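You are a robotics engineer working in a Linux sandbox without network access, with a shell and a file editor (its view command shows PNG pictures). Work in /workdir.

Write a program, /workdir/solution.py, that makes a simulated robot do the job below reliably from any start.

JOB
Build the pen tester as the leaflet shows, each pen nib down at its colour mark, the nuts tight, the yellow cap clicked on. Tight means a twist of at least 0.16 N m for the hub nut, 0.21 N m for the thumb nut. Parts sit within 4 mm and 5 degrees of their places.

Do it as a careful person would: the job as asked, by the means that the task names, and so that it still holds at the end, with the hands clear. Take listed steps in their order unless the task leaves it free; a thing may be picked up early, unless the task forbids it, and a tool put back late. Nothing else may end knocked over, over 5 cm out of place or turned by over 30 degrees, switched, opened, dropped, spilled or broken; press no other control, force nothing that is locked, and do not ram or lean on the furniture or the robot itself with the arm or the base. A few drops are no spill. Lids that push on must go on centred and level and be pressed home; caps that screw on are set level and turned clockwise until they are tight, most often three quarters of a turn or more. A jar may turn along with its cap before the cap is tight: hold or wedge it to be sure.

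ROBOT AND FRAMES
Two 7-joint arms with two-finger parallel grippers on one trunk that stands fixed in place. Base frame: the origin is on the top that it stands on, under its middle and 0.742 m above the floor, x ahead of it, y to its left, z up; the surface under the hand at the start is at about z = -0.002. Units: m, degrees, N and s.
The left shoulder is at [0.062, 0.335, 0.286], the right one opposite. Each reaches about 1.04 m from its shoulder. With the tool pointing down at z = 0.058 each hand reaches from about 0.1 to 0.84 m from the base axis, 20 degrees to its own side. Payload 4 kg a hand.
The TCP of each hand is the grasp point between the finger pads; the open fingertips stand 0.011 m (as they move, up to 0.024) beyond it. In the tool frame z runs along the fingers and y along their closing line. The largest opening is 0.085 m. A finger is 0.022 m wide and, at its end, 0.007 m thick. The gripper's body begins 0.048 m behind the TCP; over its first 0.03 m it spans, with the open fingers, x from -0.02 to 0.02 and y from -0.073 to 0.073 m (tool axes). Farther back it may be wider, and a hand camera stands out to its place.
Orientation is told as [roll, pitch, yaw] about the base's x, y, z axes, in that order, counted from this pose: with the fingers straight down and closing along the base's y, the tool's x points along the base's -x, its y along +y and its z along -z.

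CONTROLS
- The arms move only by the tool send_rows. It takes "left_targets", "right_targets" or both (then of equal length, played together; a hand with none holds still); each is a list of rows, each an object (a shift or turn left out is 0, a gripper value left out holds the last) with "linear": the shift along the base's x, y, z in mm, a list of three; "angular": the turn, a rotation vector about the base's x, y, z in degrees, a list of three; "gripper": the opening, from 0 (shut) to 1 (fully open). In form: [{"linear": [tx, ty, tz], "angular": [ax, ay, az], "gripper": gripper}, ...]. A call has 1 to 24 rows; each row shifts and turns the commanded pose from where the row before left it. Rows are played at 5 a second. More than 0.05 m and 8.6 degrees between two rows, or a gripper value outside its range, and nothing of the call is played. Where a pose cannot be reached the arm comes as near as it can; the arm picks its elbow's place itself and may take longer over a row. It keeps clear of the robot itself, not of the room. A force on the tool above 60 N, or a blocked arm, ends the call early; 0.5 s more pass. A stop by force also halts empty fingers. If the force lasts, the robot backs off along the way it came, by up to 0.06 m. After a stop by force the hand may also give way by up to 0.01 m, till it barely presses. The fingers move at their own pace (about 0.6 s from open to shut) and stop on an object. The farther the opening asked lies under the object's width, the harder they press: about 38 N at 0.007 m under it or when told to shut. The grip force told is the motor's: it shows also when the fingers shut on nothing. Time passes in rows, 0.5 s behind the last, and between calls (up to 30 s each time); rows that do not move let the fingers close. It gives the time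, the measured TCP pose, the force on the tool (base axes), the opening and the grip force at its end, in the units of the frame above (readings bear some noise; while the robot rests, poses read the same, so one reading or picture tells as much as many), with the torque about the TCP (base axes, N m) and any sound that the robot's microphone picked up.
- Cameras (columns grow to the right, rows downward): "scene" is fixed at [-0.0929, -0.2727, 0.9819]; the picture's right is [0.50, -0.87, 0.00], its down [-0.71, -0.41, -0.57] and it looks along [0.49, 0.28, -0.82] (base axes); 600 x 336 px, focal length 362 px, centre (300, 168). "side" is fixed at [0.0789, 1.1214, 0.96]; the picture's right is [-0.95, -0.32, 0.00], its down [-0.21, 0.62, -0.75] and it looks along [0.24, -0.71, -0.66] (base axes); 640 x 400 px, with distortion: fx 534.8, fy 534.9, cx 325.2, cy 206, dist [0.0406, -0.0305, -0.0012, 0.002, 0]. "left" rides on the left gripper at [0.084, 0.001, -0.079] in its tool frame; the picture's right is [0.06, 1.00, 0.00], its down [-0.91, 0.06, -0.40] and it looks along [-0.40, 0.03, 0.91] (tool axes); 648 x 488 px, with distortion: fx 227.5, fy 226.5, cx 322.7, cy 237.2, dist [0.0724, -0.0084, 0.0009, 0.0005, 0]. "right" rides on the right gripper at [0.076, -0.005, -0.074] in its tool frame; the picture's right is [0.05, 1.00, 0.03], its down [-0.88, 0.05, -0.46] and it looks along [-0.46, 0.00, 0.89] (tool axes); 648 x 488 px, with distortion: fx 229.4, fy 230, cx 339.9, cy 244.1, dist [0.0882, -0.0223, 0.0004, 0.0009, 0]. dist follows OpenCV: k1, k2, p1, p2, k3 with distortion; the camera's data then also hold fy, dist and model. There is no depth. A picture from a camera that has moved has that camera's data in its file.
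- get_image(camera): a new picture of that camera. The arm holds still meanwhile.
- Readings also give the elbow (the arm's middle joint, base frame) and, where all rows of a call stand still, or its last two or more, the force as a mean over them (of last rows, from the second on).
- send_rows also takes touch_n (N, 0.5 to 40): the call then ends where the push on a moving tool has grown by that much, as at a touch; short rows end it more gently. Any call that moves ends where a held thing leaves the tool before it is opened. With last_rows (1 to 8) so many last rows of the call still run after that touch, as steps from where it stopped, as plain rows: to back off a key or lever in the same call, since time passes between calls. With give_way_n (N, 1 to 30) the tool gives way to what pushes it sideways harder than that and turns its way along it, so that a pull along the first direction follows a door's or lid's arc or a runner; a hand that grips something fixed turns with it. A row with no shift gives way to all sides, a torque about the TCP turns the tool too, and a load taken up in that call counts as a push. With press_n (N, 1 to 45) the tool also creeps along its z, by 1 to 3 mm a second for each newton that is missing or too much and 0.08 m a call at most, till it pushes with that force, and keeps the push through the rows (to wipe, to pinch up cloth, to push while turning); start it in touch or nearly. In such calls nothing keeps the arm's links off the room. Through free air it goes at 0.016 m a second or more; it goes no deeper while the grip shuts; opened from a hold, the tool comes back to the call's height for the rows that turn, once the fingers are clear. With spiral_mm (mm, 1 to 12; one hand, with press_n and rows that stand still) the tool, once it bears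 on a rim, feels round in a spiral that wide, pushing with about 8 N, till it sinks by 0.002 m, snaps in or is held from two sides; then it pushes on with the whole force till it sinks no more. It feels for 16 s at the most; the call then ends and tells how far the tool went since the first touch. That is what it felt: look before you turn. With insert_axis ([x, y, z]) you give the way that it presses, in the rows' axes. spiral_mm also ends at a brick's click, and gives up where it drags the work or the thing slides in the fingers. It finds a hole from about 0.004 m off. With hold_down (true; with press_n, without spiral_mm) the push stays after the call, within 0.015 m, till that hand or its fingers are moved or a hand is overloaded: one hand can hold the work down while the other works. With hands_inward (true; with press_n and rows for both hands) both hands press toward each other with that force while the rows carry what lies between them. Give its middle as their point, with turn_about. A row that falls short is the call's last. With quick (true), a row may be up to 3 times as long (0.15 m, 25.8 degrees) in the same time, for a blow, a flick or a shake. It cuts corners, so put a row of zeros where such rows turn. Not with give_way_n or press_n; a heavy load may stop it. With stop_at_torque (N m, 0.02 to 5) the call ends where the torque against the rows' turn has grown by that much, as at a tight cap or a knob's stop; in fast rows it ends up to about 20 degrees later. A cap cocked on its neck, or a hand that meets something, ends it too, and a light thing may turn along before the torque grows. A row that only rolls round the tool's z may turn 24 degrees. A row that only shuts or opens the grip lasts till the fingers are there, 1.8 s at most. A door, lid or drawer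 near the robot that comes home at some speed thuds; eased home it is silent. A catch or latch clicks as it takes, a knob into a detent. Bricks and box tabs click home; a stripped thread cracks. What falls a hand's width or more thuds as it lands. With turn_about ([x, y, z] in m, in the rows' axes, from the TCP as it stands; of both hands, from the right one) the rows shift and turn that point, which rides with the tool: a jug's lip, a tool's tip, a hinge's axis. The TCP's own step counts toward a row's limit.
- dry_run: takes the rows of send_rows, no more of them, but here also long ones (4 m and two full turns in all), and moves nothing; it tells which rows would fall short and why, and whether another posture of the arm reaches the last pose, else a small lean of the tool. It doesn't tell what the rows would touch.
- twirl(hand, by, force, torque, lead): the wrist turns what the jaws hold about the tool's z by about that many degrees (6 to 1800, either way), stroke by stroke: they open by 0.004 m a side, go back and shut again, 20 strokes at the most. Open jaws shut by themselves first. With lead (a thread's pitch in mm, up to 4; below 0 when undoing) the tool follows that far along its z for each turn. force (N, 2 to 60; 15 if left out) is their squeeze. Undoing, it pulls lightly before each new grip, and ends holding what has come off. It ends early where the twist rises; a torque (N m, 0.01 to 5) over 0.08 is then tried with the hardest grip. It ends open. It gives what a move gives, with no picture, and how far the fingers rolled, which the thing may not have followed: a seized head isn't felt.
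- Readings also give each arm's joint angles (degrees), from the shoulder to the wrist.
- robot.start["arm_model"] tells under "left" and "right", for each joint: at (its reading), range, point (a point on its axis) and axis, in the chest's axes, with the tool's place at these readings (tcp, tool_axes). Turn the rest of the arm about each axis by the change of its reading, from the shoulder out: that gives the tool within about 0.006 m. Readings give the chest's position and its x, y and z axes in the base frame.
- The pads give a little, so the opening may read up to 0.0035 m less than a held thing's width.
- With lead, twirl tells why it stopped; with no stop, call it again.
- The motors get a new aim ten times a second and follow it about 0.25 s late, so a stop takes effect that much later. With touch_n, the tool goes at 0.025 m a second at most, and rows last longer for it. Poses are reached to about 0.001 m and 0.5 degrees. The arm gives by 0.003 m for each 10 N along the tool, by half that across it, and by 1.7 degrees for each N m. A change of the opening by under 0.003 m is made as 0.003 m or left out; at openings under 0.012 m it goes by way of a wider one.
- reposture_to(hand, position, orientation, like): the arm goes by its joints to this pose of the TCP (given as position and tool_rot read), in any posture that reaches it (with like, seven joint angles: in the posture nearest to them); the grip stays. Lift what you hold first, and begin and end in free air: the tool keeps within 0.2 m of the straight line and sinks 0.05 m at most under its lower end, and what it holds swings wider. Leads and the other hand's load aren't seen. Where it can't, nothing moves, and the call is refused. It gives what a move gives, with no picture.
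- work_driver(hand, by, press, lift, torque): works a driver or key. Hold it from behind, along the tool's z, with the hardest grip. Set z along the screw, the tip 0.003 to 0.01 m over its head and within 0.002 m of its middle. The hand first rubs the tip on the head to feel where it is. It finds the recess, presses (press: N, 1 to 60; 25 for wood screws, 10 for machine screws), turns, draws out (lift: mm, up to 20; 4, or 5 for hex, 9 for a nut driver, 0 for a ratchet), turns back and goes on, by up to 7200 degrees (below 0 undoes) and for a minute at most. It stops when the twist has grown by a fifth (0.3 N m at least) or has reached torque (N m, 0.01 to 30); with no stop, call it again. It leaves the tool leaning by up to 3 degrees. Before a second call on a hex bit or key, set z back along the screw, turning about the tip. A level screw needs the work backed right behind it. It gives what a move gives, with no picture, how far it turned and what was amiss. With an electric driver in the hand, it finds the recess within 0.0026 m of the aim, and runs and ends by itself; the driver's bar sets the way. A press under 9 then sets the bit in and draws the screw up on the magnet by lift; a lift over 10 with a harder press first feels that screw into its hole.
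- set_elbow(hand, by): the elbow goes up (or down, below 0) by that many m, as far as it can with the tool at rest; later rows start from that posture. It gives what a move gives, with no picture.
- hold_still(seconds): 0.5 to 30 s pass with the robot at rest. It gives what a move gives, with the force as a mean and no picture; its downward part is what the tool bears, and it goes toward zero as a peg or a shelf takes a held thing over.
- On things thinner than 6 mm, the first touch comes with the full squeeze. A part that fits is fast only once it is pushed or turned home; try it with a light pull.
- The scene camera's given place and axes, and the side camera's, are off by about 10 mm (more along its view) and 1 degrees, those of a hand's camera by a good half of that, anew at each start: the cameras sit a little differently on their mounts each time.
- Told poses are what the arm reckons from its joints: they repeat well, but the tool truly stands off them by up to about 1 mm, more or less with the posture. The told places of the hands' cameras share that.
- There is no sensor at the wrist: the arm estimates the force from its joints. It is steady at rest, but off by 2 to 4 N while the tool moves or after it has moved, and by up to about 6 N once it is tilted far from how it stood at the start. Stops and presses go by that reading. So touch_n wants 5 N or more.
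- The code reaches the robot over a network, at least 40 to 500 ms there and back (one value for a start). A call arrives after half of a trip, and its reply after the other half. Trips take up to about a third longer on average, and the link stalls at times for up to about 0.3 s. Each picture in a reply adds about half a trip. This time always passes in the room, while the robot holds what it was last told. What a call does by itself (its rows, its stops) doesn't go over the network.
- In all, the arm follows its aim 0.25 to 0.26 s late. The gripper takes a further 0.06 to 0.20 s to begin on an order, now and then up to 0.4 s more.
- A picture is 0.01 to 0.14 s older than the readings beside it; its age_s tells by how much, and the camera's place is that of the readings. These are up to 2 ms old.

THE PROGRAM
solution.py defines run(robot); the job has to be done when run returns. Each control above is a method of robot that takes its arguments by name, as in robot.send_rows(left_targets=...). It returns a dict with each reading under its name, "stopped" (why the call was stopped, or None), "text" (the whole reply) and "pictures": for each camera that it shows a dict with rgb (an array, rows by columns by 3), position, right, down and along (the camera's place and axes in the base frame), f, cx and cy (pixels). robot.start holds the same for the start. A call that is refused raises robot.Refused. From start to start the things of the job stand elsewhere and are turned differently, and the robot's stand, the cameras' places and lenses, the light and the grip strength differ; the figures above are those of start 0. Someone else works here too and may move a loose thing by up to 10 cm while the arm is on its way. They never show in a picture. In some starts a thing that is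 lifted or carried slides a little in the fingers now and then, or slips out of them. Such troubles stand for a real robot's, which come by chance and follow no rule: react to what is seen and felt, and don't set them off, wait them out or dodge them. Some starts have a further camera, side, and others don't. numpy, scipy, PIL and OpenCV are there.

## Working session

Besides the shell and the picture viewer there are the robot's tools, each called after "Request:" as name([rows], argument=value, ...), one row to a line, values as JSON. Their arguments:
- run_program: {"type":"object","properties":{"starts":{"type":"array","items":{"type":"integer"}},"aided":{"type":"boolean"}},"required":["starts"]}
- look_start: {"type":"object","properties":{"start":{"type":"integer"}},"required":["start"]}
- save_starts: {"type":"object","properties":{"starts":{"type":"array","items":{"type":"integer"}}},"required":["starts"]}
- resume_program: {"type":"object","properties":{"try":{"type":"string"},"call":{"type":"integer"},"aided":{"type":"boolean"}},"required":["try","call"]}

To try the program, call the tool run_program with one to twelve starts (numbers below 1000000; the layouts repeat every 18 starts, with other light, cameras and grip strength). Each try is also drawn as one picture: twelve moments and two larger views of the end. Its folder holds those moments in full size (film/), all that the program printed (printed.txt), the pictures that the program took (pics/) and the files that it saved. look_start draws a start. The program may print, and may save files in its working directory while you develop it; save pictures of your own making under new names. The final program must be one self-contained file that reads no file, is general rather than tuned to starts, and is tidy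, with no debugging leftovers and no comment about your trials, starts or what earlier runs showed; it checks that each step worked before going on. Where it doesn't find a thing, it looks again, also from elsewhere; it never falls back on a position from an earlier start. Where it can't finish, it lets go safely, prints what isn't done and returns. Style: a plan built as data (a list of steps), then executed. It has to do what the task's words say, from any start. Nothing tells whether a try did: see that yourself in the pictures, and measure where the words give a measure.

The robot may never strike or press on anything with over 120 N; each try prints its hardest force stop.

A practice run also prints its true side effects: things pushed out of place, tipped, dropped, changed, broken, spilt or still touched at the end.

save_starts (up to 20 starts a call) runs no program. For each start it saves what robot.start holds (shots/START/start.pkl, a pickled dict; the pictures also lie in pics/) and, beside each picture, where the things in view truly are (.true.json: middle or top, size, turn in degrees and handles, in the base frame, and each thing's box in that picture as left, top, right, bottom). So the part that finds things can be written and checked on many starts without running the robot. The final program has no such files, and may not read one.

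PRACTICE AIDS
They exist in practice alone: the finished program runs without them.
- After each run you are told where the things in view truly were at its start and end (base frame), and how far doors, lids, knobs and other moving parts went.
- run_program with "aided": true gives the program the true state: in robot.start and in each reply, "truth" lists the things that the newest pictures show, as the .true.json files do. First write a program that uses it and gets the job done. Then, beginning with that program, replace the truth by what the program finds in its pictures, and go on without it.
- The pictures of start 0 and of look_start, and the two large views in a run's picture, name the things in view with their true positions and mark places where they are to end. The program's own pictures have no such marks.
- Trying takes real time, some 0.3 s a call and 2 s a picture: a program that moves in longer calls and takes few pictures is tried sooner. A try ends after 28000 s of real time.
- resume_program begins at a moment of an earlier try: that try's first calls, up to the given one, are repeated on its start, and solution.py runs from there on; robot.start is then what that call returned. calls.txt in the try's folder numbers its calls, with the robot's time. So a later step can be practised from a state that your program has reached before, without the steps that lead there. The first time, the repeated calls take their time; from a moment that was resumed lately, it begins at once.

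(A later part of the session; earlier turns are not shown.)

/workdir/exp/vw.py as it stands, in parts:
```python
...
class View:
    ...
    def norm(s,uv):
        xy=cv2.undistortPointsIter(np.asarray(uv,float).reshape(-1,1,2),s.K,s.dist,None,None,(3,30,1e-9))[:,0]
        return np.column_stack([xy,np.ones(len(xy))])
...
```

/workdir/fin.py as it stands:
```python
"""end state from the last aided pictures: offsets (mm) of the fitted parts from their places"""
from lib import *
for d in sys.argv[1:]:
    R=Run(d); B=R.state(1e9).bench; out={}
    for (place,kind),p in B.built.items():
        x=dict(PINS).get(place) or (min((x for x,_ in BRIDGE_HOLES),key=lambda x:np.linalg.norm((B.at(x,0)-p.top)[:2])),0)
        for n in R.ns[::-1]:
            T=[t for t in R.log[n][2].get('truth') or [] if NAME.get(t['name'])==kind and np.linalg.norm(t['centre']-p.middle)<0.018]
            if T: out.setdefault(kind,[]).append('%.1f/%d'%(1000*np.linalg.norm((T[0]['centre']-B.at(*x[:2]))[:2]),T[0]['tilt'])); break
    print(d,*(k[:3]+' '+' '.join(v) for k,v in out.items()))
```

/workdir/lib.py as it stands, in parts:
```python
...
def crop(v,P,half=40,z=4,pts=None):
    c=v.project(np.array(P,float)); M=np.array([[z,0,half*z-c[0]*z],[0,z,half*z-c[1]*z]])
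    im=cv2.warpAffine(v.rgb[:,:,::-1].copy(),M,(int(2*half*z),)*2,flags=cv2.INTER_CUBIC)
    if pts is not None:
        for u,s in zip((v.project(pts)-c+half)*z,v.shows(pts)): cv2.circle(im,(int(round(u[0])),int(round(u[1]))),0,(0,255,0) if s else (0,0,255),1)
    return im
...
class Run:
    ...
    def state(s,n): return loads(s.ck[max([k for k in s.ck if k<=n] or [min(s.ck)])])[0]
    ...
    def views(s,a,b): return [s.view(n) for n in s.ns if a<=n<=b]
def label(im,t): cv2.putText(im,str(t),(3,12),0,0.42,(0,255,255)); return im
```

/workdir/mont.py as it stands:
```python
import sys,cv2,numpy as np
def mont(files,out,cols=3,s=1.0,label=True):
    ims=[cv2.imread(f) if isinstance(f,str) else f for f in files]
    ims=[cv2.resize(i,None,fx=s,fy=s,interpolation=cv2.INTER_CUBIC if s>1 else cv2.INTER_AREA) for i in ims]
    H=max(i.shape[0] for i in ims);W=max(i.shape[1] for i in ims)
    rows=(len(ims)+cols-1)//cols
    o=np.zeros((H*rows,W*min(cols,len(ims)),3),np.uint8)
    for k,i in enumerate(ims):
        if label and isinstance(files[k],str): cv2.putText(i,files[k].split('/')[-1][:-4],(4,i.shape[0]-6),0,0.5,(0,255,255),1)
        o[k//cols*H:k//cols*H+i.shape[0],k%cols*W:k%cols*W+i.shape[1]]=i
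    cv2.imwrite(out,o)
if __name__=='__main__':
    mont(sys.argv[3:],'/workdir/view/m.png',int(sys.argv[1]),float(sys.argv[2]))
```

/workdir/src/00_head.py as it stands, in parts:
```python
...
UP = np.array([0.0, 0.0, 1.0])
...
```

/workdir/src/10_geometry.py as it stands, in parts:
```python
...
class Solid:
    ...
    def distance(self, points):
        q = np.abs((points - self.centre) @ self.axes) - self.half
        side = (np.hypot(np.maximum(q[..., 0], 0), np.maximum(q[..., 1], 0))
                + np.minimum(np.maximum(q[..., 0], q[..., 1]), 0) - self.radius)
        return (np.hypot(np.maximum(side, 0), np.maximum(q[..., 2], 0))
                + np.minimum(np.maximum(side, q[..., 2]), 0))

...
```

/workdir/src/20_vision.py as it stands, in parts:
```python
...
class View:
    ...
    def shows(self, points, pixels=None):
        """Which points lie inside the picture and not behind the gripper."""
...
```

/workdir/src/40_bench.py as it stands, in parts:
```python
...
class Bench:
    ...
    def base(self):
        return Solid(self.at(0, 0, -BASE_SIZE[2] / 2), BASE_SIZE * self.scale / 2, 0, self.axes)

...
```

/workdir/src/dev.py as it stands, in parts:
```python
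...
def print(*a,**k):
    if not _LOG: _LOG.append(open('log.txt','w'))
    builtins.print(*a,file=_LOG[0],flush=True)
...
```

Request:
run_program(starts=[41,42,44,45,46,47,48,49,50,52], aided=true)

```text
start 41: the program ran to its end; ended at 2256 s after 903 calls; force stops 0; side effects: none; picture: runs/017_start41/film.png
truly, at the start (base frame, m): drive wheel middle [0.045, -0.098, 0.013], turned 20.0 degrees; thrust bearing middle [0.362, -0.127, 0.006], turned 1.0 degrees; test plate middle [0.244, 0.419, 0.012], turned -53.0 degrees; pillar middle [0.465, -0.176, 0.038], turned 146.0 degrees; pillar middle [0.412, -0.333, 0.038], turned -152.0 degrees; pen bridge middle [0.197, -0.263, 0.006], turned -85.0 degrees; guide bush middle [-0.001, 0.459, 0.017], turned -16.0 degrees; test pen middle [0.393, 0.415, 0.076], turned -85.0 degrees; pen weight middle [0.222, 0.554, 0.012], turned 88.0 degrees; guide bush middle [0.448, 0.029, 0.017], turned 100.0 degrees; test pen middle [0.398, 0.358, 0.076], turned -85.0 degrees; pen weight middle [0.327, -0.235, 0.012], turned 117.0 degrees; guide bush middle [0.153, 0.146, 0.017], turned -125.0 degrees; test pen middle [0.388, 0.472, 0.076], turned -85.0 degrees; pen weight middle [0.128, 0.217, 0.012], turned -48.0 degrees; shaft cap middle [0.267, -0.217, 0.008], turned -99.0 degrees
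truly, at the end (base frame, m): drive wheel middle [0.243, -0.008, 0.049], turned 86.0 degrees; thrust bearing middle [0.307, 0.088, 0.042], turned 51.0 degrees; test plate middle [0.307, 0.088, 0.061], turned -123.0 degrees; pillar middle [0.296, 0.216, 0.075], turned -134.0 degrees; pillar middle [0.319, -0.041, 0.075], turned -88.0 degrees; pen bridge middle [0.307, 0.088, 0.12], turned -85.0 degrees; guide bush middle [0.301, 0.168, 0.119], turned -10.0 degrees; test pen middle [0.476, 0.13, 0.008], turned -173.0 degrees; pen weight middle [0.222, 0.554, 0.012], turned 88.0 degrees; guide bush middle [0.313, 0.026, 0.119], turned 74.0 degrees; test pen middle [0.304, 0.13, 0.126], turned -125.0 degrees; pen weight middle [0.327, -0.235, 0.012], turned 117.0 degrees; guide bush middle [0.304, 0.129, 0.119], turned -151.0 degrees; test pen middle [0.313, 0.026, 0.126], turned 131.0 degrees; pen weight middle [0.128, 0.217, 0.012], turned -48.0 degrees; shaft cap middle [0.243, -0.007, 0.072], turned -124.0 degrees
#694 fit red pen at the red mark: the pen slipped out of the fingers
#903 fit red pen at the red mark: the red pen was not found
(step):
           ~~~~~~~~~~~~~~~~~^^^^^^
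  File "solution.py", line 1846, in carry_out
    if self.tries >= 3 or self.tries and "not found" in LAST[-1]: raise KeyError("gave up")  # DEV
                                                                  ^^^^^^^^^^^^^^^^^^^^^^^^^
KeyError: 'gave up'

real 1801 cpu 178

start 42: the program ran to its end; ended at 401 s after 189 calls; force stops 0; side effects: none; picture: runs/017_start42/film.png
truly, at the start (base frame, m): drive wheel middle [0.541, -0.032, 0.008], turned -72.0 degrees; thrust bearing middle [0.453, -0.158, 0.001], turned -9.0 degrees; test plate middle [0.07, 0.523, 0.007], turned 6.0 degrees; pillar middle [0.359, -0.099, 0.032], turned 14.0 degrees; pillar middle [0.409, -0.247, 0.032], turned 112.0 degrees; pen bridge middle [0.156, 0.01, 0.001], turned -108.0 degrees; guide bush middle [0.277, 0.057, 0.012], turned 48.0 degrees; test pen middle [0.502, 0.587, 0.066], turned -95.0 degrees; pen weight middle [0.37, 0.739, 0.007], turned 127.0 degrees; guide bush middle [0.295, 0.669, 0.012], turned 115.0 degrees; test pen middle [0.497, 0.534, 0.066], turned -95.0 degrees; pen weight middle [0.454, 0.103, 0.007], turned 115.0 degrees; guide bush middle [0.224, 0.386, 0.012], turned -180.0 degrees; test pen middle [0.507, 0.639, 0.066], turned -95.0 degrees; pen weight middle [0.363, -0.206, 0.007], turned -94.0 degrees; shaft cap middle [0.265, 0.422, 0.003], turned 93.0 degrees
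truly, at the end (base frame, m): drive wheel middle [0.283, 0.203, 0.042], turned -19.0 degrees; thrust bearing middle [0.357, 0.279, 0.035], turned -15.0 degrees; test plate middle [0.357, 0.28, 0.052], turned -73.0 degrees; pillar middle [0.359, -0.099, 0.032], turned 14.0 degrees; pillar middle [0.409, -0.247, 0.032], turned 112.0 degrees; pen bridge middle [0.156, 0.01, 0.001], turned -108.0 degrees; guide bush middle [0.277, 0.057, 0.012], turned 48.0 degrees; test pen middle [0.502, 0.587, 0.066], turned -95.0 degrees; pen weight middle [0.37, 0.739, 0.007], turned 127.0 degrees; guide bush middle [0.295, 0.669, 0.012], turned 115.0 degrees; test pen middle [0.497, 0.534, 0.066], turned -95.0 degrees; pen weight middle [0.454, 0.103, 0.007], turned 115.0 degrees; guide bush middle [0.224, 0.386, 0.012], turned -180.0 degrees; test pen middle [0.507, 0.639, 0.066], turned -95.0 degrees; pen weight middle [0.363, -0.206, 0.007], turned -94.0 degrees; shaft cap middle [0.265, 0.422, 0.003], turned 93.0 degrees
#128 fit wheel at the shaft: the wheel slipped out of the fingers
#185 fit cap at the shaft: there is no clear way for the arm
#187 fit cap at the shaft: there is no clear way for the arm
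#189 fit cap at the shaft: there is no clear way for the arm
(step):
           ~~~~~~~~~~~~~~~~~^^^^^^
  File "solution.py", line 1846, in carry_out
    if self.tries >= 3 or self.tries and "not found" in LAST[-1]: raise KeyError("gave up")  # DEV
                                                                  ^^^^^^^^^^^^^^^^^^^^^^^^^
KeyError: 'gave up'

real 656 cpu 117

start 44: the program ran to its end; ended at 1570 s after 757 calls; force stops 0; side effects: none; picture: runs/017_start44/film.png
truly, at the start (base frame, m): drive wheel middle [0.172, 0.766, 0.008], turned -82.0 degrees; thrust bearing middle [0.495, 0.062, 0.001], turned -91.0 degrees; test plate middle [0.095, 0.584, 0.007], turned -142.0 degrees; pillar middle [0.319, -0.04, 0.033], turned -81.0 degrees; pillar middle [0.399, -0.147, 0.033], turned 150.0 degrees; pen bridge middle [0.22, -0.019, 0.001], turned -79.0 degrees; guide bush middle [0.287, 0.65, 0.012], turned -166.0 degrees; test pen middle [0.364, 0.633, 0.07], turned -84.0 degrees; pen weight middle [0.253, 0.098, 0.007], turned 93.0 degrees; guide bush middle [0.292, 0.488, 0.012], turned 163.0 degrees; test pen middle [0.373, 0.578, 0.07], turned -84.0 degrees; pen weight middle [0.167, 0.16, 0.007], turned -164.0 degrees; guide bush middle [0.06, -0.07, 0.012], turned -142.0 degrees; test pen middle [0.358, 0.689, 0.07], turned -84.0 degrees; pen weight middle [0.358, 0.078, 0.007], turned -124.0 degrees; shaft cap middle [0.118, -0.013, 0.003], turned 54.0 degrees
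truly, at the end (base frame, m): drive wheel middle [0.22, 0.209, 0.043], turned 178.0 degrees; thrust bearing middle [0.283, 0.304, 0.036], turned -85.0 degrees; test plate middle [0.283, 0.303, 0.055], turned 132.0 degrees; pillar middle [0.27, 0.43, 0.068], turned 78.0 degrees; pillar middle [0.295, 0.177, 0.068], turned -159.0 degrees; pen bridge middle [0.283, 0.303, 0.113], turned -84.0 degrees; guide bush middle [0.279, 0.344, 0.112], turned 65.0 degrees; test pen middle [0.276, 0.382, 0.119], turned -108.0 degrees; pen weight middle [0.281, 0.344, 0.187], turned 99.0 degrees; guide bush middle [0.289, 0.243, 0.112], turned 113.0 degrees; test pen middle [0.28, 0.344, 0.119], turned -93.0 degrees; pen weight middle [0.287, 0.242, 0.187], turned 157.0 degrees; guide bush middle [0.276, 0.383, 0.112], turned 34.0 degrees; test pen middle [0.288, 0.243, 0.119], turned -108.0 degrees; pen weight middle [0.276, 0.381, 0.187], turned -118.0 degrees; shaft cap middle [0.22, 0.209, 0.066], turned 0.0 degrees
BUILT
real 1559 cpu 89

start 45: the program ran to its end; ended at 1622 s after 740 calls; force stops 0; side effects: none; picture: runs/017_start45/film.png
truly, at the start (base frame, m): drive wheel middle [0.797, 0.64, 0.01], turned 153.0 degrees; thrust bearing middle [0.19, -0.053, 0.003], turned 109.0 degrees; test plate middle [0.482, 0.53, 0.009], turned -16.0 degrees; pillar middle [0.295, -0.064, 0.036], turned 121.0 degrees; pillar middle [0.336, -0.239, 0.036], turned -125.0 degrees; pen bridge middle [0.219, 0.186, 0.003], turned -126.0 degrees; guide bush middle [0.37, 0.042, 0.015], turned -19.0 degrees; test pen middle [0.765, 0.362, 0.074], turned -136.0 degrees; pen weight middle [0.41, -0.021, 0.009], turned -76.0 degrees; guide bush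 middle [0.217, -0.121, 0.015], turned -147.0 degrees; test pen middle [0.724, 0.322, 0.074], turned -136.0 degrees; pen weight middle [0.28, -0.008, 0.009], turned 169.0 degrees; guide bush middle [0.797, 0.491, 0.015], turned -84.0 degrees; test pen middle [0.807, 0.403, 0.074], turned -136.0 degrees; pen weight middle [0.109, -0.165, 0.009], turned 161.0 degrees; shaft cap middle [0.633, 0.41, 0.005], turned 136.0 degrees
truly, at the end (base frame, m): drive wheel middle [0.339, 0.214, 0.047], turned 2.0 degrees; thrust bearing middle [0.455, 0.223, 0.04], turned -149.0 degrees; test plate middle [0.455, 0.224, 0.059], turned -76.0 degrees; pillar middle [0.361, 0.132, 0.073], turned -36.0 degrees; pen bridge middle [0.455, 0.223, 0.118], turned -136.0 degrees; guide bush middle [0.411, 0.18, 0.117], turned 10.0 degrees; test pen middle [0.515, 0.28, 0.124], turned -103.0 degrees; pen weight middle [0.413, 0.181, 0.195], turned -30.0 degrees; guide bush middle [0.486, 0.252, 0.117], turned -87.0 degrees; test pen middle [0.486, 0.252, 0.124], turned -92.0 degrees; pen weight middle [0.488, 0.25, 0.194], turned -179.0 degrees; guide bush middle [0.515, 0.28, 0.117], turned 154.0 degrees; test pen middle [0.412, 0.18, 0.124], turned 117.0 degrees; pen weight middle [0.516, 0.279, 0.195], turned -125.0 degrees; shaft cap middle [0.339, 0.213, 0.07], turned 106.0 degrees; hub nut middle [0.455, 0.223, 0.079], turned 11.0 degrees
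#602 fit green pen at the green mark: the green pen is no longer where it was
#713 fit weight at the red mark: the weight is no longer where it was
BUILT
real 1549 cpu 100

start 46: the program ran to its end; ended at 1556 s after 831 calls; force stops 0; side effects: none; picture: runs/017_start46/film.png
truly, at the start (base frame, m): drive wheel middle [0.184, 0.382, 0.009], turned 140.0 degrees; thrust bearing middle [0.439, -0.316, 0.002], turned 172.0 degrees; test plate middle [0.241, 0.208, 0.008], turned 117.0 degrees; pillar middle [0.398, -0.374, 0.032], turned -135.0 degrees; pillar middle [0.399, -0.281, 0.032], turned 113.0 degrees; pen bridge middle [0.134, -0.537, 0.002], turned 105.0 degrees; guide bush middle [0.259, -0.34, 0.013], turned 168.0 degrees; test pen middle [0.447, 0.225, 0.066], turned -91.0 degrees; pen weight middle [0.332, -0.444, 0.008], turned -113.0 degrees; guide bush middle [0.188, 0.004, 0.013], turned -176.0 degrees; test pen middle [0.446, 0.173, 0.066], turned -91.0 degrees; pen weight middle [0.613, 0.271, 0.008], turned -101.0 degrees; guide bush middle [0.315, 0.352, 0.013], turned -95.0 degrees; test pen middle [0.448, 0.279, 0.066], turned -91.0 degrees; pen weight middle [0.468, -0.009, 0.008], turned -117.0 degrees; shaft cap middle [0.335, -0.364, 0.004], turned -125.0 degrees
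truly, at the end (base frame, m): drive wheel middle [0.259, -0.17, 0.042], turned -176.0 degrees; thrust bearing middle [0.326, -0.091, 0.035], turned -174.0 degrees; test plate middle [0.326, -0.091, 0.052], turned 114.0 degrees; pillar middle [0.324, -0.208, 0.065], turned -122.0 degrees; pillar middle [0.328, 0.026, 0.065], turned -174.0 degrees; pen bridge middle [0.326, -0.091, 0.105], turned -91.0 degrees; guide bush middle [0.327, -0.053, 0.104], turned 168.0 degrees; test pen middle [0.327, -0.017, 0.111], turned -107.0 degrees; pen weight middle [0.328, -0.052, 0.173], turned 19.0 degrees; guide bush middle [0.324, -0.146, 0.104], turned -147.0 degrees; test pen middle [0.327, -0.053, 0.111], turned -152.0 degrees; pen weight middle [0.327, -0.016, 0.173], turned -177.0 degrees; guide bush middle [0.327, -0.017, 0.104], turned 135.0 degrees; test pen middle [0.324, -0.146, 0.111], turned -177.0 degrees; pen weight middle [0.321, -0.147, 0.173], turned -118.0 degrees; shaft cap middle [0.258, -0.17, 0.062], turned -97.0 degrees
#419 fit thumb nut at the left stud: the thumb nut slipped out of the fingers
BUILT
real 1586 cpu 155

start 47: the program ran to its end; ended at 1864 s after 831 calls; force stops 0; side effects: none; picture: runs/017_start47/film.png
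truly, at the start (base frame, m): drive wheel middle [0.175, -0.184, 0.009], turned 165.0 degrees; thrust bearing middle [0.208, -0.55, 0.002], turned -46.0 degrees; test plate middle [0.176, 0.131, 0.008], turned -88.0 degrees; pillar middle [0.617, -0.396, 0.035], turned -64.0 degrees; pillar middle [0.369, -0.641, 0.035], turned 135.0 degrees; pen bridge middle [0.283, -0.505, 0.002], turned -81.0 degrees; guide bush middle [0.347, -0.362, 0.013], turned 119.0 degrees; test pen middle [0.425, 0.17, 0.074], turned -82.0 degrees; pen weight middle [0.468, -0.525, 0.008], turned 39.0 degrees; guide bush middle [0.125, -0.036, 0.013], turned 10.0 degrees; test pen middle [0.432, 0.112, 0.074], turned -82.0 degrees; pen weight middle [0.169, -0.293, 0.008], turned -28.0 degrees; guide bush middle [0.308, 0.327, 0.013], turned -91.0 degrees; test pen middle [0.417, 0.228, 0.074], turned -82.0 degrees; pen weight middle [0.343, 0.07, 0.008], turned 3.0 degrees; shaft cap middle [0.403, -0.341, 0.004], turned -29.0 degrees
truly, at the end (base frame, m): drive wheel middle [0.289, -0.262, 0.046], turned 172.0 degrees; thrust bearing middle [0.351, -0.161, 0.039], turned 36.0 degrees; test plate middle [0.351, -0.162, 0.058], turned -172.0 degrees; pillar middle [0.334, -0.029, 0.073], turned -26.0 degrees; pillar middle [0.368, -0.294, 0.073], turned 173.0 degrees; pen bridge middle [0.351, -0.161, 0.119], turned -83.0 degrees; guide bush middle [0.36, -0.224, 0.118], turned 127.0 degrees; test pen middle [0.341, -0.079, 0.125], turned -73.0 degrees; pen weight middle [0.343, -0.079, 0.196], turned 167.0 degrees; guide bush middle [0.345, -0.119, 0.118], turned -26.0 degrees; pen weight middle [0.347, -0.119, 0.196], turned 70.0 degrees; guide bush middle [0.341, -0.079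, 0.118], turned -84.0 degrees; test pen middle [0.36, -0.223, 0.125], turned -120.0 degrees; pen weight middle [0.362, -0.223, 0.196], turned -9.0 degrees; shaft cap middle [0.289, -0.262, 0.07], turned 38.0 degrees; hub nut middle [0.351, -0.162, 0.079], turned 150.0 degrees
#679 fit green pen at the green mark: the green pen is no longer where it was
#750 fit weight at the green mark: the weight slipped out of the fingers
BUILT
real 1759 cpu 137

start 48: the program ran to its end; ended at 1769 s after 889 calls; force stops 0; side effects: none; picture: runs/017_start48/film.png
truly, at the start (base frame, m): drive wheel middle [0.352, 0.566, 0.011], turned 179.0 degrees; thrust bearing middle [0.501, -0.13, 0.004], turned 2.0 degrees; test plate middle [0.268, 0.289, 0.01], turned 115.0 degrees; pillar middle [0.398, -0.288, 0.034], turned -111.0 degrees; pillar middle [0.501, -0.4, 0.034], turned -3.0 degrees; pen bridge middle [0.152, -0.01, 0.004], turned 96.0 degrees; guide bush middle [0.415, -0.144, 0.014], turned 3.0 degrees; test pen middle [0.398, 0.379, 0.068], turned -80.0 degrees; pen weight middle [0.156, -0.243, 0.01], turned -99.0 degrees; guide bush middle [0.472, 0.482, 0.014], turned 141.0 degrees; test pen middle [0.407, 0.328, 0.068], turned -80.0 degrees; pen weight middle [0.385, -0.393, 0.01], turned -42.0 degrees; guide bush middle [0.033, -0.249, 0.014], turned -158.0 degrees; test pen middle [0.389, 0.43, 0.068], turned -80.0 degrees; pen weight middle [0.19, 0.419, 0.01], turned 65.0 degrees; shaft cap middle [0.189, -0.317, 0.006], turned -47.0 degrees
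truly, at the end (base frame, m): 
#128 fit wheel at the shaft: the wheel slipped out of the fingers
#345 fit pillar at the left stud: the pillar slipped out of the fingers
#398 fit bridge at the spindle: the bridge slipped out of the fingers
#545 fit thumb nut at the right stud: the thumb nut is no longer where it was
#692 fit bush at the blue mark: the bush slipped out of the fingers
#843 fit weight at the green mark: the weight slipped out of the fingers
#867 fit weight at the green mark: the weight slipped out of the fingers
#889 fit weight at the green mark: the weight slipped out of the fingers
(step):
           ~~~~~~~~~~~~~~~~~^^^^^^
  File "solution.py", line 1846, in carry_out
    if self.tries >= 3 or self.tries and "not found" in LAST[-1]: raise KeyError("gave up")  # DEV
                                                                  ^^^^^^^^^^^^^^^^^^^^^^^^^
KeyError: 'gave up'

real 1655 cpu 161

start 49: the program ran to its end; ended at 2022 s after 869 calls; force stops 0; side effects: none; picture: runs/017_start49/film.png
truly, at the start (base frame, m): drive wheel middle [0.424, -0.256, 0.007], turned -152.0 degrees; thrust bearing middle [0.483, -0.098, 0.0], turned -89.0 degrees; test plate middle [0.39, 0.534, 0.006], turned 1.0 degrees; pillar middle [0.264, 0.077, 0.03], turned -150.0 degrees; pillar middle [0.18, 0.066, 0.03], turned 51.0 degrees; pen bridge middle [0.131, 0.23, 0.0], turned 81.0 degrees; guide bush middle [0.22, -0.071, 0.01], turned -96.0 degrees; test pen middle [0.518, 0.523, 0.064], turned -104.0 degrees; pen weight middle [0.208, 0.594, 0.006], turned -121.0 degrees; guide bush middle [0.319, -0.083, 0.01], turned -48.0 degrees; test pen middle [0.505, 0.472, 0.064], turned -104.0 degrees; pen weight middle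 [0.471, -0.041, 0.006], turned 139.0 degrees; guide bush middle [0.468, 0.393, 0.01], turned -132.0 degrees; test pen middle [0.53, 0.574, 0.064], turned -104.0 degrees; pen weight middle [0.241, -0.015, 0.006], turned -1.0 degrees; shaft cap middle [0.52, 0.664, 0.002], turned 139.0 degrees
truly, at the end (base frame, m): drive wheel middle [0.243, 0.177, 0.04], turned -144.0 degrees; thrust bearing middle [0.328, 0.24, 0.033], turned -87.0 degrees; test plate middle [0.327, 0.241, 0.05], turned -13.0 degrees; pillar middle [0.356, 0.355, 0.063], turned -89.0 degrees; pillar middle [0.299, 0.125, 0.063], turned 51.0 degrees; pen bridge middle [0.327, 0.241, 0.105], turned -104.0 degrees; guide bush middle [0.345, 0.313, 0.104], turned -82.0 degrees; test pen middle [0.346, 0.313, 0.11], turned -120.0 degrees; pen weight middle [0.347, 0.313, 0.173], turned -150.0 degrees; guide bush middle [0.337, 0.277, 0.104], turned 31.0 degrees; test pen middle [0.337, 0.277, 0.11], turned -119.0 degrees; pen weight middle [0.338, 0.275, 0.173], turned -175.0 degrees; guide bush middle [0.314, 0.186, 0.104], turned -145.0 degrees; test pen middle [0.314, 0.187, 0.11], turned -119.0 degrees; pen weight middle [0.316, 0.187, 0.173], turned 60.0 degrees; shaft cap middle [0.243, 0.177, 0.061], turned -25.0 degrees
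#266 fit wheel at the shaft: the wheel is no longer where it was
BUILT
real 1779 cpu 213

start 50: the program ran to its end; ended at 1371 s after 739 calls; force stops 0; side effects: none; picture: runs/017_start50/film.png
truly, at the start (base frame, m): drive wheel middle [0.415, 0.199, 0.009], turned -13.0 degrees; thrust bearing middle [0.474, -0.104, 0.003], turned 141.0 degrees; test plate middle [0.09, 0.163, 0.008], turned 98.0 degrees; pillar middle [0.347, -0.386, 0.033], turned -54.0 degrees; pillar middle [0.378, -0.278, 0.033], turned 103.0 degrees; pen bridge middle [0.185, -0.08, 0.003], turned -84.0 degrees; guide bush middle [0.303, 0.578, 0.013], turned 133.0 degrees; test pen middle [0.383, 0.425, 0.067], turned -82.0 degrees; pen weight middle [0.347, -0.203, 0.008], turned 108.0 degrees; guide bush middle [0.416, 0.133, 0.013], turned -145.0 degrees; test pen middle [0.39, 0.374, 0.067], turned -82.0 degrees; pen weight middle [0.401, -0.056, 0.008], turned 70.0 degrees; guide bush middle [0.187, -0.315, 0.013], turned 113.0 degrees; test pen middle [0.376, 0.477, 0.067], turned -82.0 degrees; pen weight middle [0.174, 0.358, 0.008], turned -144.0 degrees; shaft cap middle [0.49, -0.175, 0.005], turned -173.0 degrees
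truly, at the end (base frame, m): drive wheel middle [0.257, 0.003, 0.042], turned -96.0 degrees; thrust bearing middle [0.311, 0.093, 0.036], turned 164.0 degrees; test plate middle [0.311, 0.093, 0.053], turned 45.0 degrees; pillar middle [0.327, -0.024, 0.066], turned -47.0 degrees; pillar middle [0.295, 0.21, 0.066], turned 142.0 degrees; pen bridge middle [0.311, 0.093, 0.107], turned -82.0 degrees; guide bush middle [0.301, 0.167, 0.106], turned 50.0 degrees; test pen middle [0.301, 0.167, 0.112], turned -86.0 degrees; pen weight middle [0.303, 0.168, 0.175], turned 161.0 degrees; guide bush middle [0.318, 0.038, 0.106], turned -110.0 degrees; test pen middle [0.306, 0.13, 0.112], turned -120.0 degrees; pen weight middle [0.317, 0.04, 0.175], turned 92.0 degrees; guide bush middle [0.306, 0.131, 0.106], turned 123.0 degrees; test pen middle [0.318, 0.038, 0.112], turned 136.0 degrees; pen weight middle [0.308, 0.13, 0.175], turned 179.0 degrees; shaft cap middle [0.257, 0.003, 0.063], turned -136.0 degrees
#162 fit plate at the spindle: the plate slipped out of the fingers
BUILT
real 1452 cpu 133

start 52: the program ran to its end; ended at 2409 s after 1152 calls; force stops 0; side effects: none; picture: runs/017_start52/film.png
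truly, at the start (base frame, m): drive wheel middle [0.36, 0.43, 0.006], turned 51.0 degrees; thrust bearing middle [0.135, -0.048, -0.001], turned -10.0 degrees; test plate middle [0.504, 0.65, 0.005], turned 104.0 degrees; pillar middle [0.145, -0.266, 0.03], turned 141.0 degrees; pillar middle [0.334, 0.0, 0.03], turned 13.0 degrees; pen bridge middle [-0.034, 0.107, -0.001], turned 50.0 degrees; guide bush middle [0.073, 0.057, 0.006], turned -125.0 degrees; test pen middle [0.635, 0.296, 0.065], turned -137.0 degrees; pen weight middle [0.24, -0.041, 0.005], turned 163.0 degrees; guide bush middle [0.631, 0.419, 0.01], turned 108.0 degrees; test pen middle [0.595, 0.259, 0.065], turned -137.0 degrees; pen weight middle [0.702, 0.279, 0.005], turned 149.0 degrees; guide bush middle [0.176, -0.089, 0.01], turned -150.0 degrees; test pen middle [0.674, 0.333, 0.065], turned -137.0 degrees; pen weight middle [0.204, 0.248, 0.005], turned 55.0 degrees; shaft cap middle [-0.024, -0.109, 0.001], turned 75.0 degrees
truly, at the end (base frame, m): drive wheel middle [0.214, 0.154, 0.04], turned 4.0 degrees; thrust bearing middle [0.322, 0.162, 0.033], turned 4.0 degrees; test plate middle [0.322, 0.162, 0.051], turned 28.0 degrees; pillar middle [0.233, 0.078, 0.064], turned 110.0 degrees; pillar middle [0.412, 0.246, 0.064], turned 25.0 degrees; pen bridge middle [0.323, 0.162, 0.107], turned -137.0 degrees; guide bush middle [0.351, 0.189, 0.106], turned -92.0 degrees; test pen middle [0.378, 0.214, 0.113], turned -153.0 degrees; pen weight middle [0.378, 0.212, 0.178], turned 159.0 degrees; guide bush middle [0.378, 0.214, 0.106], turned 89.0 degrees; test pen middle [0.351, 0.189, 0.113], turned 177.0 degrees; pen weight middle [0.352, 0.188, 0.178], turned 72.0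 degrees; guide bush middle [0.28, 0.123, 0.106], turned -123.0 degrees; test pen middle [0.28, 0.123, 0.113], turned 146.0 degrees; pen weight middle [0.278, 0.125, 0.178], turned 53.0 degrees; shaft cap middle [0.214, 0.154, 0.062], turned 73.0 degrees
#573 fit thumb nut at the left stud: the thumb nut is no longer where it was
#806 fit bush at the green mark: the bush is no longer where it was
#1052 fit weight at the blue mark: the weight did not go down to its place
#1078 fit weight at the blue mark: the weight is no longer where it was
BUILT
real 2308 cpu 375
```

```bash
cd /workdir && python3 fin.py runs/017_start{44,45,46,47,49,50,52} 2>&1 | cut -c1-330; cat sm.py | head -40; cat cl.sh; cat lib.py
```

```text
Traceback (most recent call last):
  File "/workdir/fin.py", line 4, in <module>
    R=Run(d); B=R.state(1e9).bench; out={}
  File "/workdir/lib.py", line 64, in __init__
    s.d=d=f'/workdir/runs/{d}'; s.log=pickle.load(open(d+'/log.pkl','rb')); s.ck=pickle.load(open(d+'/ckpt.pkl','rb')); s.notes=loads(open(d+'/notes.pkl','rb').read())
                                                  ~~~~^^^^^^^^^^^^^^^^^^^
FileNotFoundError: [Errno 2] No such file or directory: '/workdir/runs/runs/017_start44/log.pkl'
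"""condensed log"""
import sys,re
for d in sys.argv[1:]:
    d,*pat=d.split(':',1)
    out=['## '+d]
    for l in open(f'runs/{d}/log.txt'):
        l=l.rstrip()
        if l.startswith('====='):
            m=re.findall(r"'([^']*)'",l); t=l.split(') ')[1].split(); out.append(' '.join(m[:2]).replace('fit ','')+(f' T{t[1]}' if t[1]!='0' else '')+f' @{t[3]}:')
        elif l.startswith('  #'):
            if 'spiral' in l: out[-1]+=' SPIRAL'+('' if 'sank' in l else '!')
            if 'heard' in l: out[-1]+=' '+re.search(r"heard: ([^']*)",l)[1].upper()
            if 'leant' in l or 'hardest' in l: out[-1]+=' KNOCK'+l.split()[0]
            if 'out of reach' in l: out[-1]+=' FELLSHORT'+l.split()[0]
            if 'blocked' in l or 'passed' in l or 'REFUSED' in l: out[-1]+=' STOP'+l.split()[0]
        elif l.startswith(('   cand','   MOVE','   base','Traceback','  File','    ')): pass
        else:
            l=re.sub(r'\s+',' ',l).replace('[ ','[').replace(' ]',']').replace('move total ','c').replace("'TRUE', ",'').replace(', ',' ')
            l=re.sub(r'locate [a-z ]*','L',l).replace('grip ','G').replace('short ','s')
            out[-1]+=' '+l.strip()
    print('\n'.join(o for i,o in enumerate(out) if not i or not pat or re.search(pat[0],o)))
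#!/bin/bash
# cl.sh run from to : compact calls
awk -v a=$2 -v b=$3 '/^  #/{n=substr($1,2)+0} n>=a&&n<=b' runs/$1/log.txt | grep -v " pic " | sed -E "s/ +/ /g; s/, / /g; s/stopped in row/STOP/; s/\((left|right) hand\): //; s/ t[0-9.]+ / /; s/\[0\.? 0\.? 0\.?\] //" | cut -c1-${4:-230}
import glob,pickle,sys,time,types
for _f in sorted(glob.glob('/workdir/src/[0-9]*.py')): exec(compile(open(_f).read(),_f,'exec'))
np.set_printoptions(suppress=True,precision=4,linewidth=200)
from mont import mont
def plane(v,o,a,b,ra,rb,res,grid=0.01):
    A=np.arange(ra[0],ra[1],res);B=np.arange(rb[1],rb[0],-res)
    P=np.array(o)+A[None,:,None]*np.array(a)+B[:,None,None]*np.array(b)
    uv=v.project(P).astype(np.float32)
    im=cv2.remap(v.rgb[:,:,::-1].copy(),uv[...,0],uv[...,1],cv2.INTER_CUBIC)
    im=(255*(im/255.)**0.7).astype(np.uint8); o=im.copy()
    for g in np.arange(np.ceil(ra[0]/grid),ra[1]/grid):
        x=int(round((g*grid-ra[0])/res)); cv2.line(o,(x,0),(x,9999),(0,255,255))
        if g%2==0: cv2.putText(im,str(int(round(g*grid*1000))),(x-8,10),0,0.35,(0,0,255))
    for g in np.arange(np.ceil(rb[0]/grid),rb[1]/grid):
        x=int(round((rb[1]-g*grid)/res)); cv2.line(o,(0,x),(9999,x),(0,255,255)); cv2.putText(im,str(int(round(g*grid*1000))),(0,x+3),0,0.35,(0,0,255))
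    return cv2.addWeighted(im,0.85,o,0.15,0)
def elev(v,xy,ra,rb,res,grid=0.01):
    d=np.array([xy[0],xy[1],0])-v.eye; d[2]=0; d=unit(d)
    return plane(v,[xy[0],xy[1],0],np.cross(d,[0,0,1]),[0,0,1],ra,rb,res,grid)
def crop(v,P,half=40,z=4,pts=None):
    c=v.project(np.array(P,float)); M=np.array([[z,0,half*z-c[0]*z],[0,z,half*z-c[1]*z]])
    im=cv2.warpAffine(v.rgb[:,:,::-1].copy(),M,(int(2*half*z),)*2,flags=cv2.INTER_CUBIC)
    if pts is not None:
        for u,s in zip((v.project(pts)-c+half)*z,v.shows(pts)): cv2.circle(im,(int(round(u[0])),int(round(u[1]))),0,(0,255,0) if s else (0,0,255),1)
    return im
def load4():
    log=pickle.load(open('/workdir/runs/004_start3/log.pkl','rb')); y=pickle.load(open('/workdir/exp/fix4.pkl','rb'))
    tt={h:np.zeros(3,np.float32) for h in SIDE}; fix={'left':y[:6],'right':y[6:12]}
    V=[View(l[2],types.SimpleNamespace(hand=l[0],camera_fix=fix[l[0]],table_tone=tt[l[0]],position=l[3],axes=Rotation.from_euler('xyz',l[4],degrees=True).as_matrix()@TOOL_DOWN,opening=0.085)) for l in log]
    for v,d in zip(V,y[14:].reshape(-1,3)): v.told_eye+=d
    return V
def loadlog(d,upto=None):
    log=pickle.load(open(f'/workdir/runs/{d}/log.pkl','rb'))
    arms={h:Arm(types.SimpleNamespace(start=log[0][2]),h) for h in SIDE}; V=[]
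    for i,(n,k,r) in enumerate(log[:upto]):
        if n=='get_image':
            if k['camera'] in SIDE: V.append(View(r['pictures'][k['camera']],arms[k['camera']])); V[-1].n=i; V[-1].truth=r.get('truth')
        elif isinstance(r,dict) and 'left_position' in r:
            for a in arms.values(): a.reply=r
    return V
TRUE={0:(.274,-.002),1:(.281,-.003),2:(.308,-.002),3:(.308,-.004),4:(.279,-.003),5:(.296,0.),6:(.274,-.004),7:(.298,-.001),8:(.292,-.005),9:(.3,-.003),10:(.268,-.003),11:(.305,-.005),12:(.27,-.002),13:(.272,-.006),14:(.271,-.003),15:(.266,-.004),16:(.281,-.007),17:(.304,-.009)}
def things(V):
    T={}
    for v in V:
        for t in v.truth or []: T[(t['name'],tuple(np.round(t['centre'],2)))]=t
    return list(T.values())
def scene(s,run='012'):
    import os
    f=f'/workdir/cache/{run}_{s}.pkl'; V=loadlog(f'{run}_start{s}')
    if not os.path.exists(f):
        B=Bench(V[:14]); calibrate(V); B.measure_base(V[-4:])
        pickle.dump((B,{v.hand:(v.fix,v.table_tone) for v in V}),open(f,'wb'))
    B,c=pickle.load(open(f,'rb'))
    for v in V: v.fix[:],v.table_tone[:]=c[v.hand]
    return V,B
NAME={'drive wheel':'wheel','thrust bearing':'bearing','test plate':'plate','pillar':'pillar','pen bridge':'bridge','guide bush':'bush','test pen':'pen','pen weight':'weight','shaft cap':'cap'}
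import io,os
REC=types.SimpleNamespace(n=0,truth=None); NOTES=[]
class _U(pickle.Unpickler):
    def persistent_load(s,n): return REC if n=='robot' else globals()[n]
def loads(b): return _U(io.BytesIO(b)).load()
class Run:
    def __init__(s,d):
        s.d=d=f'/workdir/runs/{d}'; s.log=pickle.load(open(d+'/log.pkl','rb')); s.ck=pickle.load(open(d+'/ckpt.pkl','rb')); s.notes=loads(open(d+'/notes.pkl','rb').read())
        ns=[i for i,l in enumerate(s.log) if l[0]=='get_image']
        fs=sorted((f for f in os.listdir(d+'/pics') if f.endswith('png')),key=lambda f:int(f.split('_')[0]))
        fs=fs[len(s.log[0][2].get('pictures') or []):]
        if len(fs)!=len(ns): print('PICS',len(fs),len(ns))
        s.files=dict(zip(ns,fs)); s.ns=ns
        s.arms={a.hand:a for a in s.state(1e9).arms} if s.ck else {h:Arm(types.SimpleNamespace(start=s.log[0][2]),h) for h in SIDE}
    def state(s,n): return loads(s.ck[max([k for k in s.ck if k<=n] or [min(s.ck)])])[0]
    def view(s,n):
        _,k,r=s.log[n]; a=s.arms[k['camera']]
        a.reply=next(l[2] for l in s.log[n::-1] if isinstance(l[2],dict) and 'left_position' in l[2])
        v=View({**r['pictures'][a.hand],'rgb':cv2.imread(f'{s.d}/pics/{s.files[n]}')[...,::-1].copy()},a); v.n=n; v.truth=r.get('truth'); return v
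    def views(s,a,b): return [s.view(n) for n in s.ns if a<=n<=b]
def label(im,t): cv2.putText(im,str(t),(3,12),0,0.42,(0,255,255)); return im
```

View /workdir/runs/017_start41/film.png

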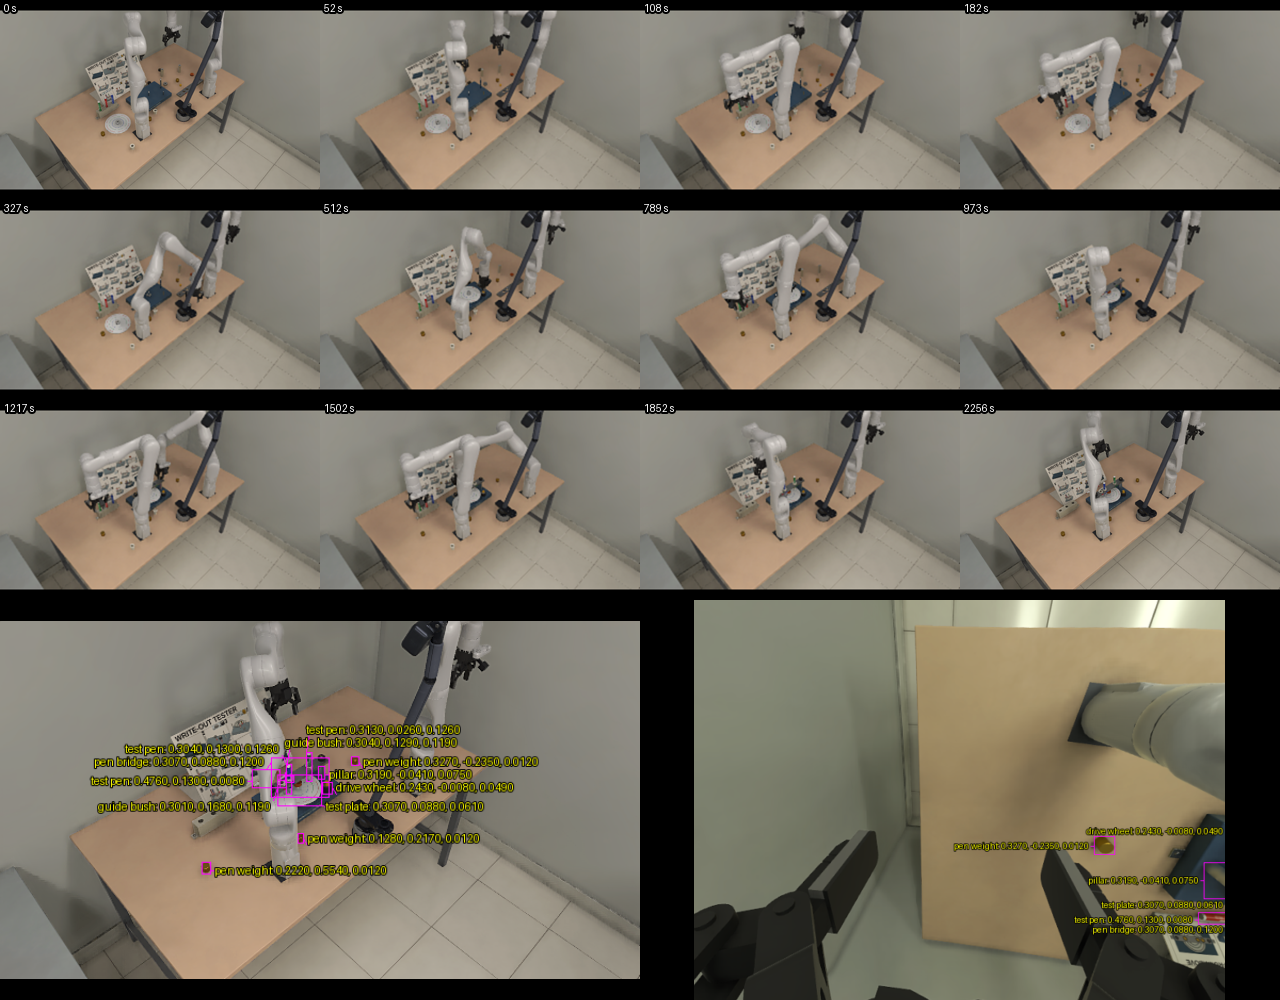

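```bash
cd /workdir && python3 fin.py 017_start{44,45,46,47,49,50,52} 2>&1 | cut -c1-330; cat > tmp.py <<'E'
from lib import *
R=Run('017_start41'); b=R.state(1e9); B=b.bench
V=R.views(694,903); print(len(V))
t=[t for v in V for t in v.truth if t['name']=='test pen' and t['centre'][2]<0.03][-1]; print(t)
P=np.array(t['centre'])
V.sort(key=lambda v:np.linalg.norm(v.eye-P))
ims=[label(crop(v,P,80,2),v.n) for v in V if v.shows(P)][:8]
cv2.imwrite('view/a.png',np.vstack([np.hstack(ims[:4]),np.hstack(ims[4:8])]))
print([ (round(float(s.distance(P)),3)) for s in B.leaflet], B.base().distance(P), B.table.distance(P-0.1*UP))
E
python3 tmp.py; awk '/^  #/{n=substr($1,2)+0} n>=690' runs/017_start41/log.txt | grep -E "cand|DOUBT" | head -20; ./cl.sh 017_start41 690 697
```

```text
017_start44 bea 0.8/0 whe 0.8/0 pla 0.3/0 cap 0.8/0 pil 0.7/0 1.0/0 bri 0.3/0 bus 0.3/0 0.1/0 0.9/0 pen 1.0/2 0.9/0 0.9/1 wei 2.3/2 1.9/0 1.7/1
017_start45 bea 0.8/0 whe 1.0/0 pla 0.6/0 cap 0.2/0 pil 1.3/0 0.2/0 bri 0.8/0 bus 0.3/0 1.0/0 1.0/0 pen 1.1/1 1.0/1 1.0/1 wei 2.1/1 3.7/1 2.4/1
017_start46 bea 0.7/0 whe 1.1/0 pla 0.7/0 cap 1.2/0 pil 0.6/0 1.1/0 bri 0.7/0 bus 1.1/0 1.2/0 1.6/0 pen 1.1/2 1.2/1 1.6/1 wei 3.6/2 2.6/1 2.6/1
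017_start47 bea 0.9/0 whe 0.7/0 pla 0.1/0 cap 0.7/0 pil 0.8/0 0.2/0 bri 0.9/0 bus 0.9/0 0.8/0 0.9/0 pen 1.6/1 0.8/1 0.9/1 wei 3.1/1 1.7/1 2.8/1
017_start49 bea 0.7/0 whe 0.3/0 pla 0.9/0 cap 0.3/0 pil 1.7/0 0.2/0 bri 0.9/0 bus 0.3/0 0.8/0 0.8/0 pen 1.0/2 0.8/2 0.2/1 wei 2.0/2 2.9/2 1.2/1
017_start50 bea 0.3/0 whe 0.4/0 pla 0.3/0 cap 0.4/0 pil 0.6/0 0.8/0 bri 0.3/0 bus 1.1/0 0.4/0 0.7/0 pen 1.1/1 0.6/2 0.7/2 wei 3.2/1 2.0/2 2.4/2
017_start52 bea 0.8/0 whe 0.4/0 pla 0.8/0 cap 0.4/0 pil 0.8/0 0.7/0 bri 0.8/0 bus 0.5/0 0.5/0 1.1/0 pen 0.5/2 0.5/1 1.1/1 wei 3.2/2 1.8/1 3.1/1
65
{'name': 'test pen', 'centre': [0.476, 0.13, 0.008], 'size': [0.017, 0.016, 0.142], 'yaw': -173.0, 'tilt': 90, 'foot_top_z': [-0.002, 0.018]}
[0.009, 0.039, 0.096] 0.0680276570356717 -0.0915052043145263
   cand red pen 0.29 [0.4787 0.1223 0.0077] 90 True True
   cand red pen 0.29 [0.4786 0.122  0.0077] 90 True False
   DOUBT red pen
   cand red pen 0.29 [0.4776 0.122  0.0077] 90 True True
   DOUBT red pen
   cand red pen 0.29 [0.4776 0.122  0.0077] 90 True True
   DOUBT red pen
   cand red pen 0.3 [0.4771 0.1222 0.0077] 90 True True
   DOUBT red pen
 locate red pen [ 0.4 -0.1 0. ] 0.44
 #691 l 9 [ 0. 0. -40.] {'touch_n': 10} -> [0.3941 0.413 0.1439] [0.0 -0.1 -75.1] F[-0.2 0.7 1.1] M0.02 w0.03 g0.1 q[-13 18 2 119 -1 42 -89] 
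 #692 l 1 [0.0] -> [0.3942 0.4131 0.1443] [0.0 -0.1 -75.1] F[-0.2 0.7 1.4] M0.02 w0.0164 g26.5 q[-13 18 2 119 -1 42 -89] 
 #693 l 7 [ 0. 0. 61.5] -> [0.3942 0.4128 0.2055] [0.0 -0.1 -75.1] F[0.5 0.6 0.0] M-0.01 w0.0164 g26.8 q[-12 12 3 113 -1 55 -90] 
 #694 l 11 [ 3. -158.1 150. ] -> [0.398 0.2547 0.3557] [-0.2 -0.2 -79.7] F[0.8 1.6 -1.8] M0.11 w0.0 g20.7 q[5 5 -8 92 0 83 -113] ['heard: thud' 'STOP 11 the held thing left the tool']
fit red pen at the red mark: the pen slipped out of the fingers
===== Step(action='fit' part='red pen' place='red mark') try 1 call 694
 #695 l 1 [26.4] -> [0.398 0.2548 0.3557] [-0.2 -0.2 -79.7] F[0.7 1.7 -1.7] M0.1 w0.0267 g0.0 q[5 5 -8 92 0 83 -113] ['heard: thud']
 #696 l 5 [ 0. 0.1 40. ] -> [0.3978 0.2548 0.3957] [-0.1 -0.3 -79.7] F[0.0 1.0 -0.5] M0.05 w0.0267 g0.2 q[5 5 -8 86 0 90 -113] 
 #697 l 11 [ 50.6 -80.8 -172.7] [85.0] -> [0.4483 0.1742 0.2237] [0.3 0.0 -60.1] F[-0.4 1.0 -1.7] M0.15 w0.0853 g0.1 q[16 20 -8 99 3 62 -145] 
```

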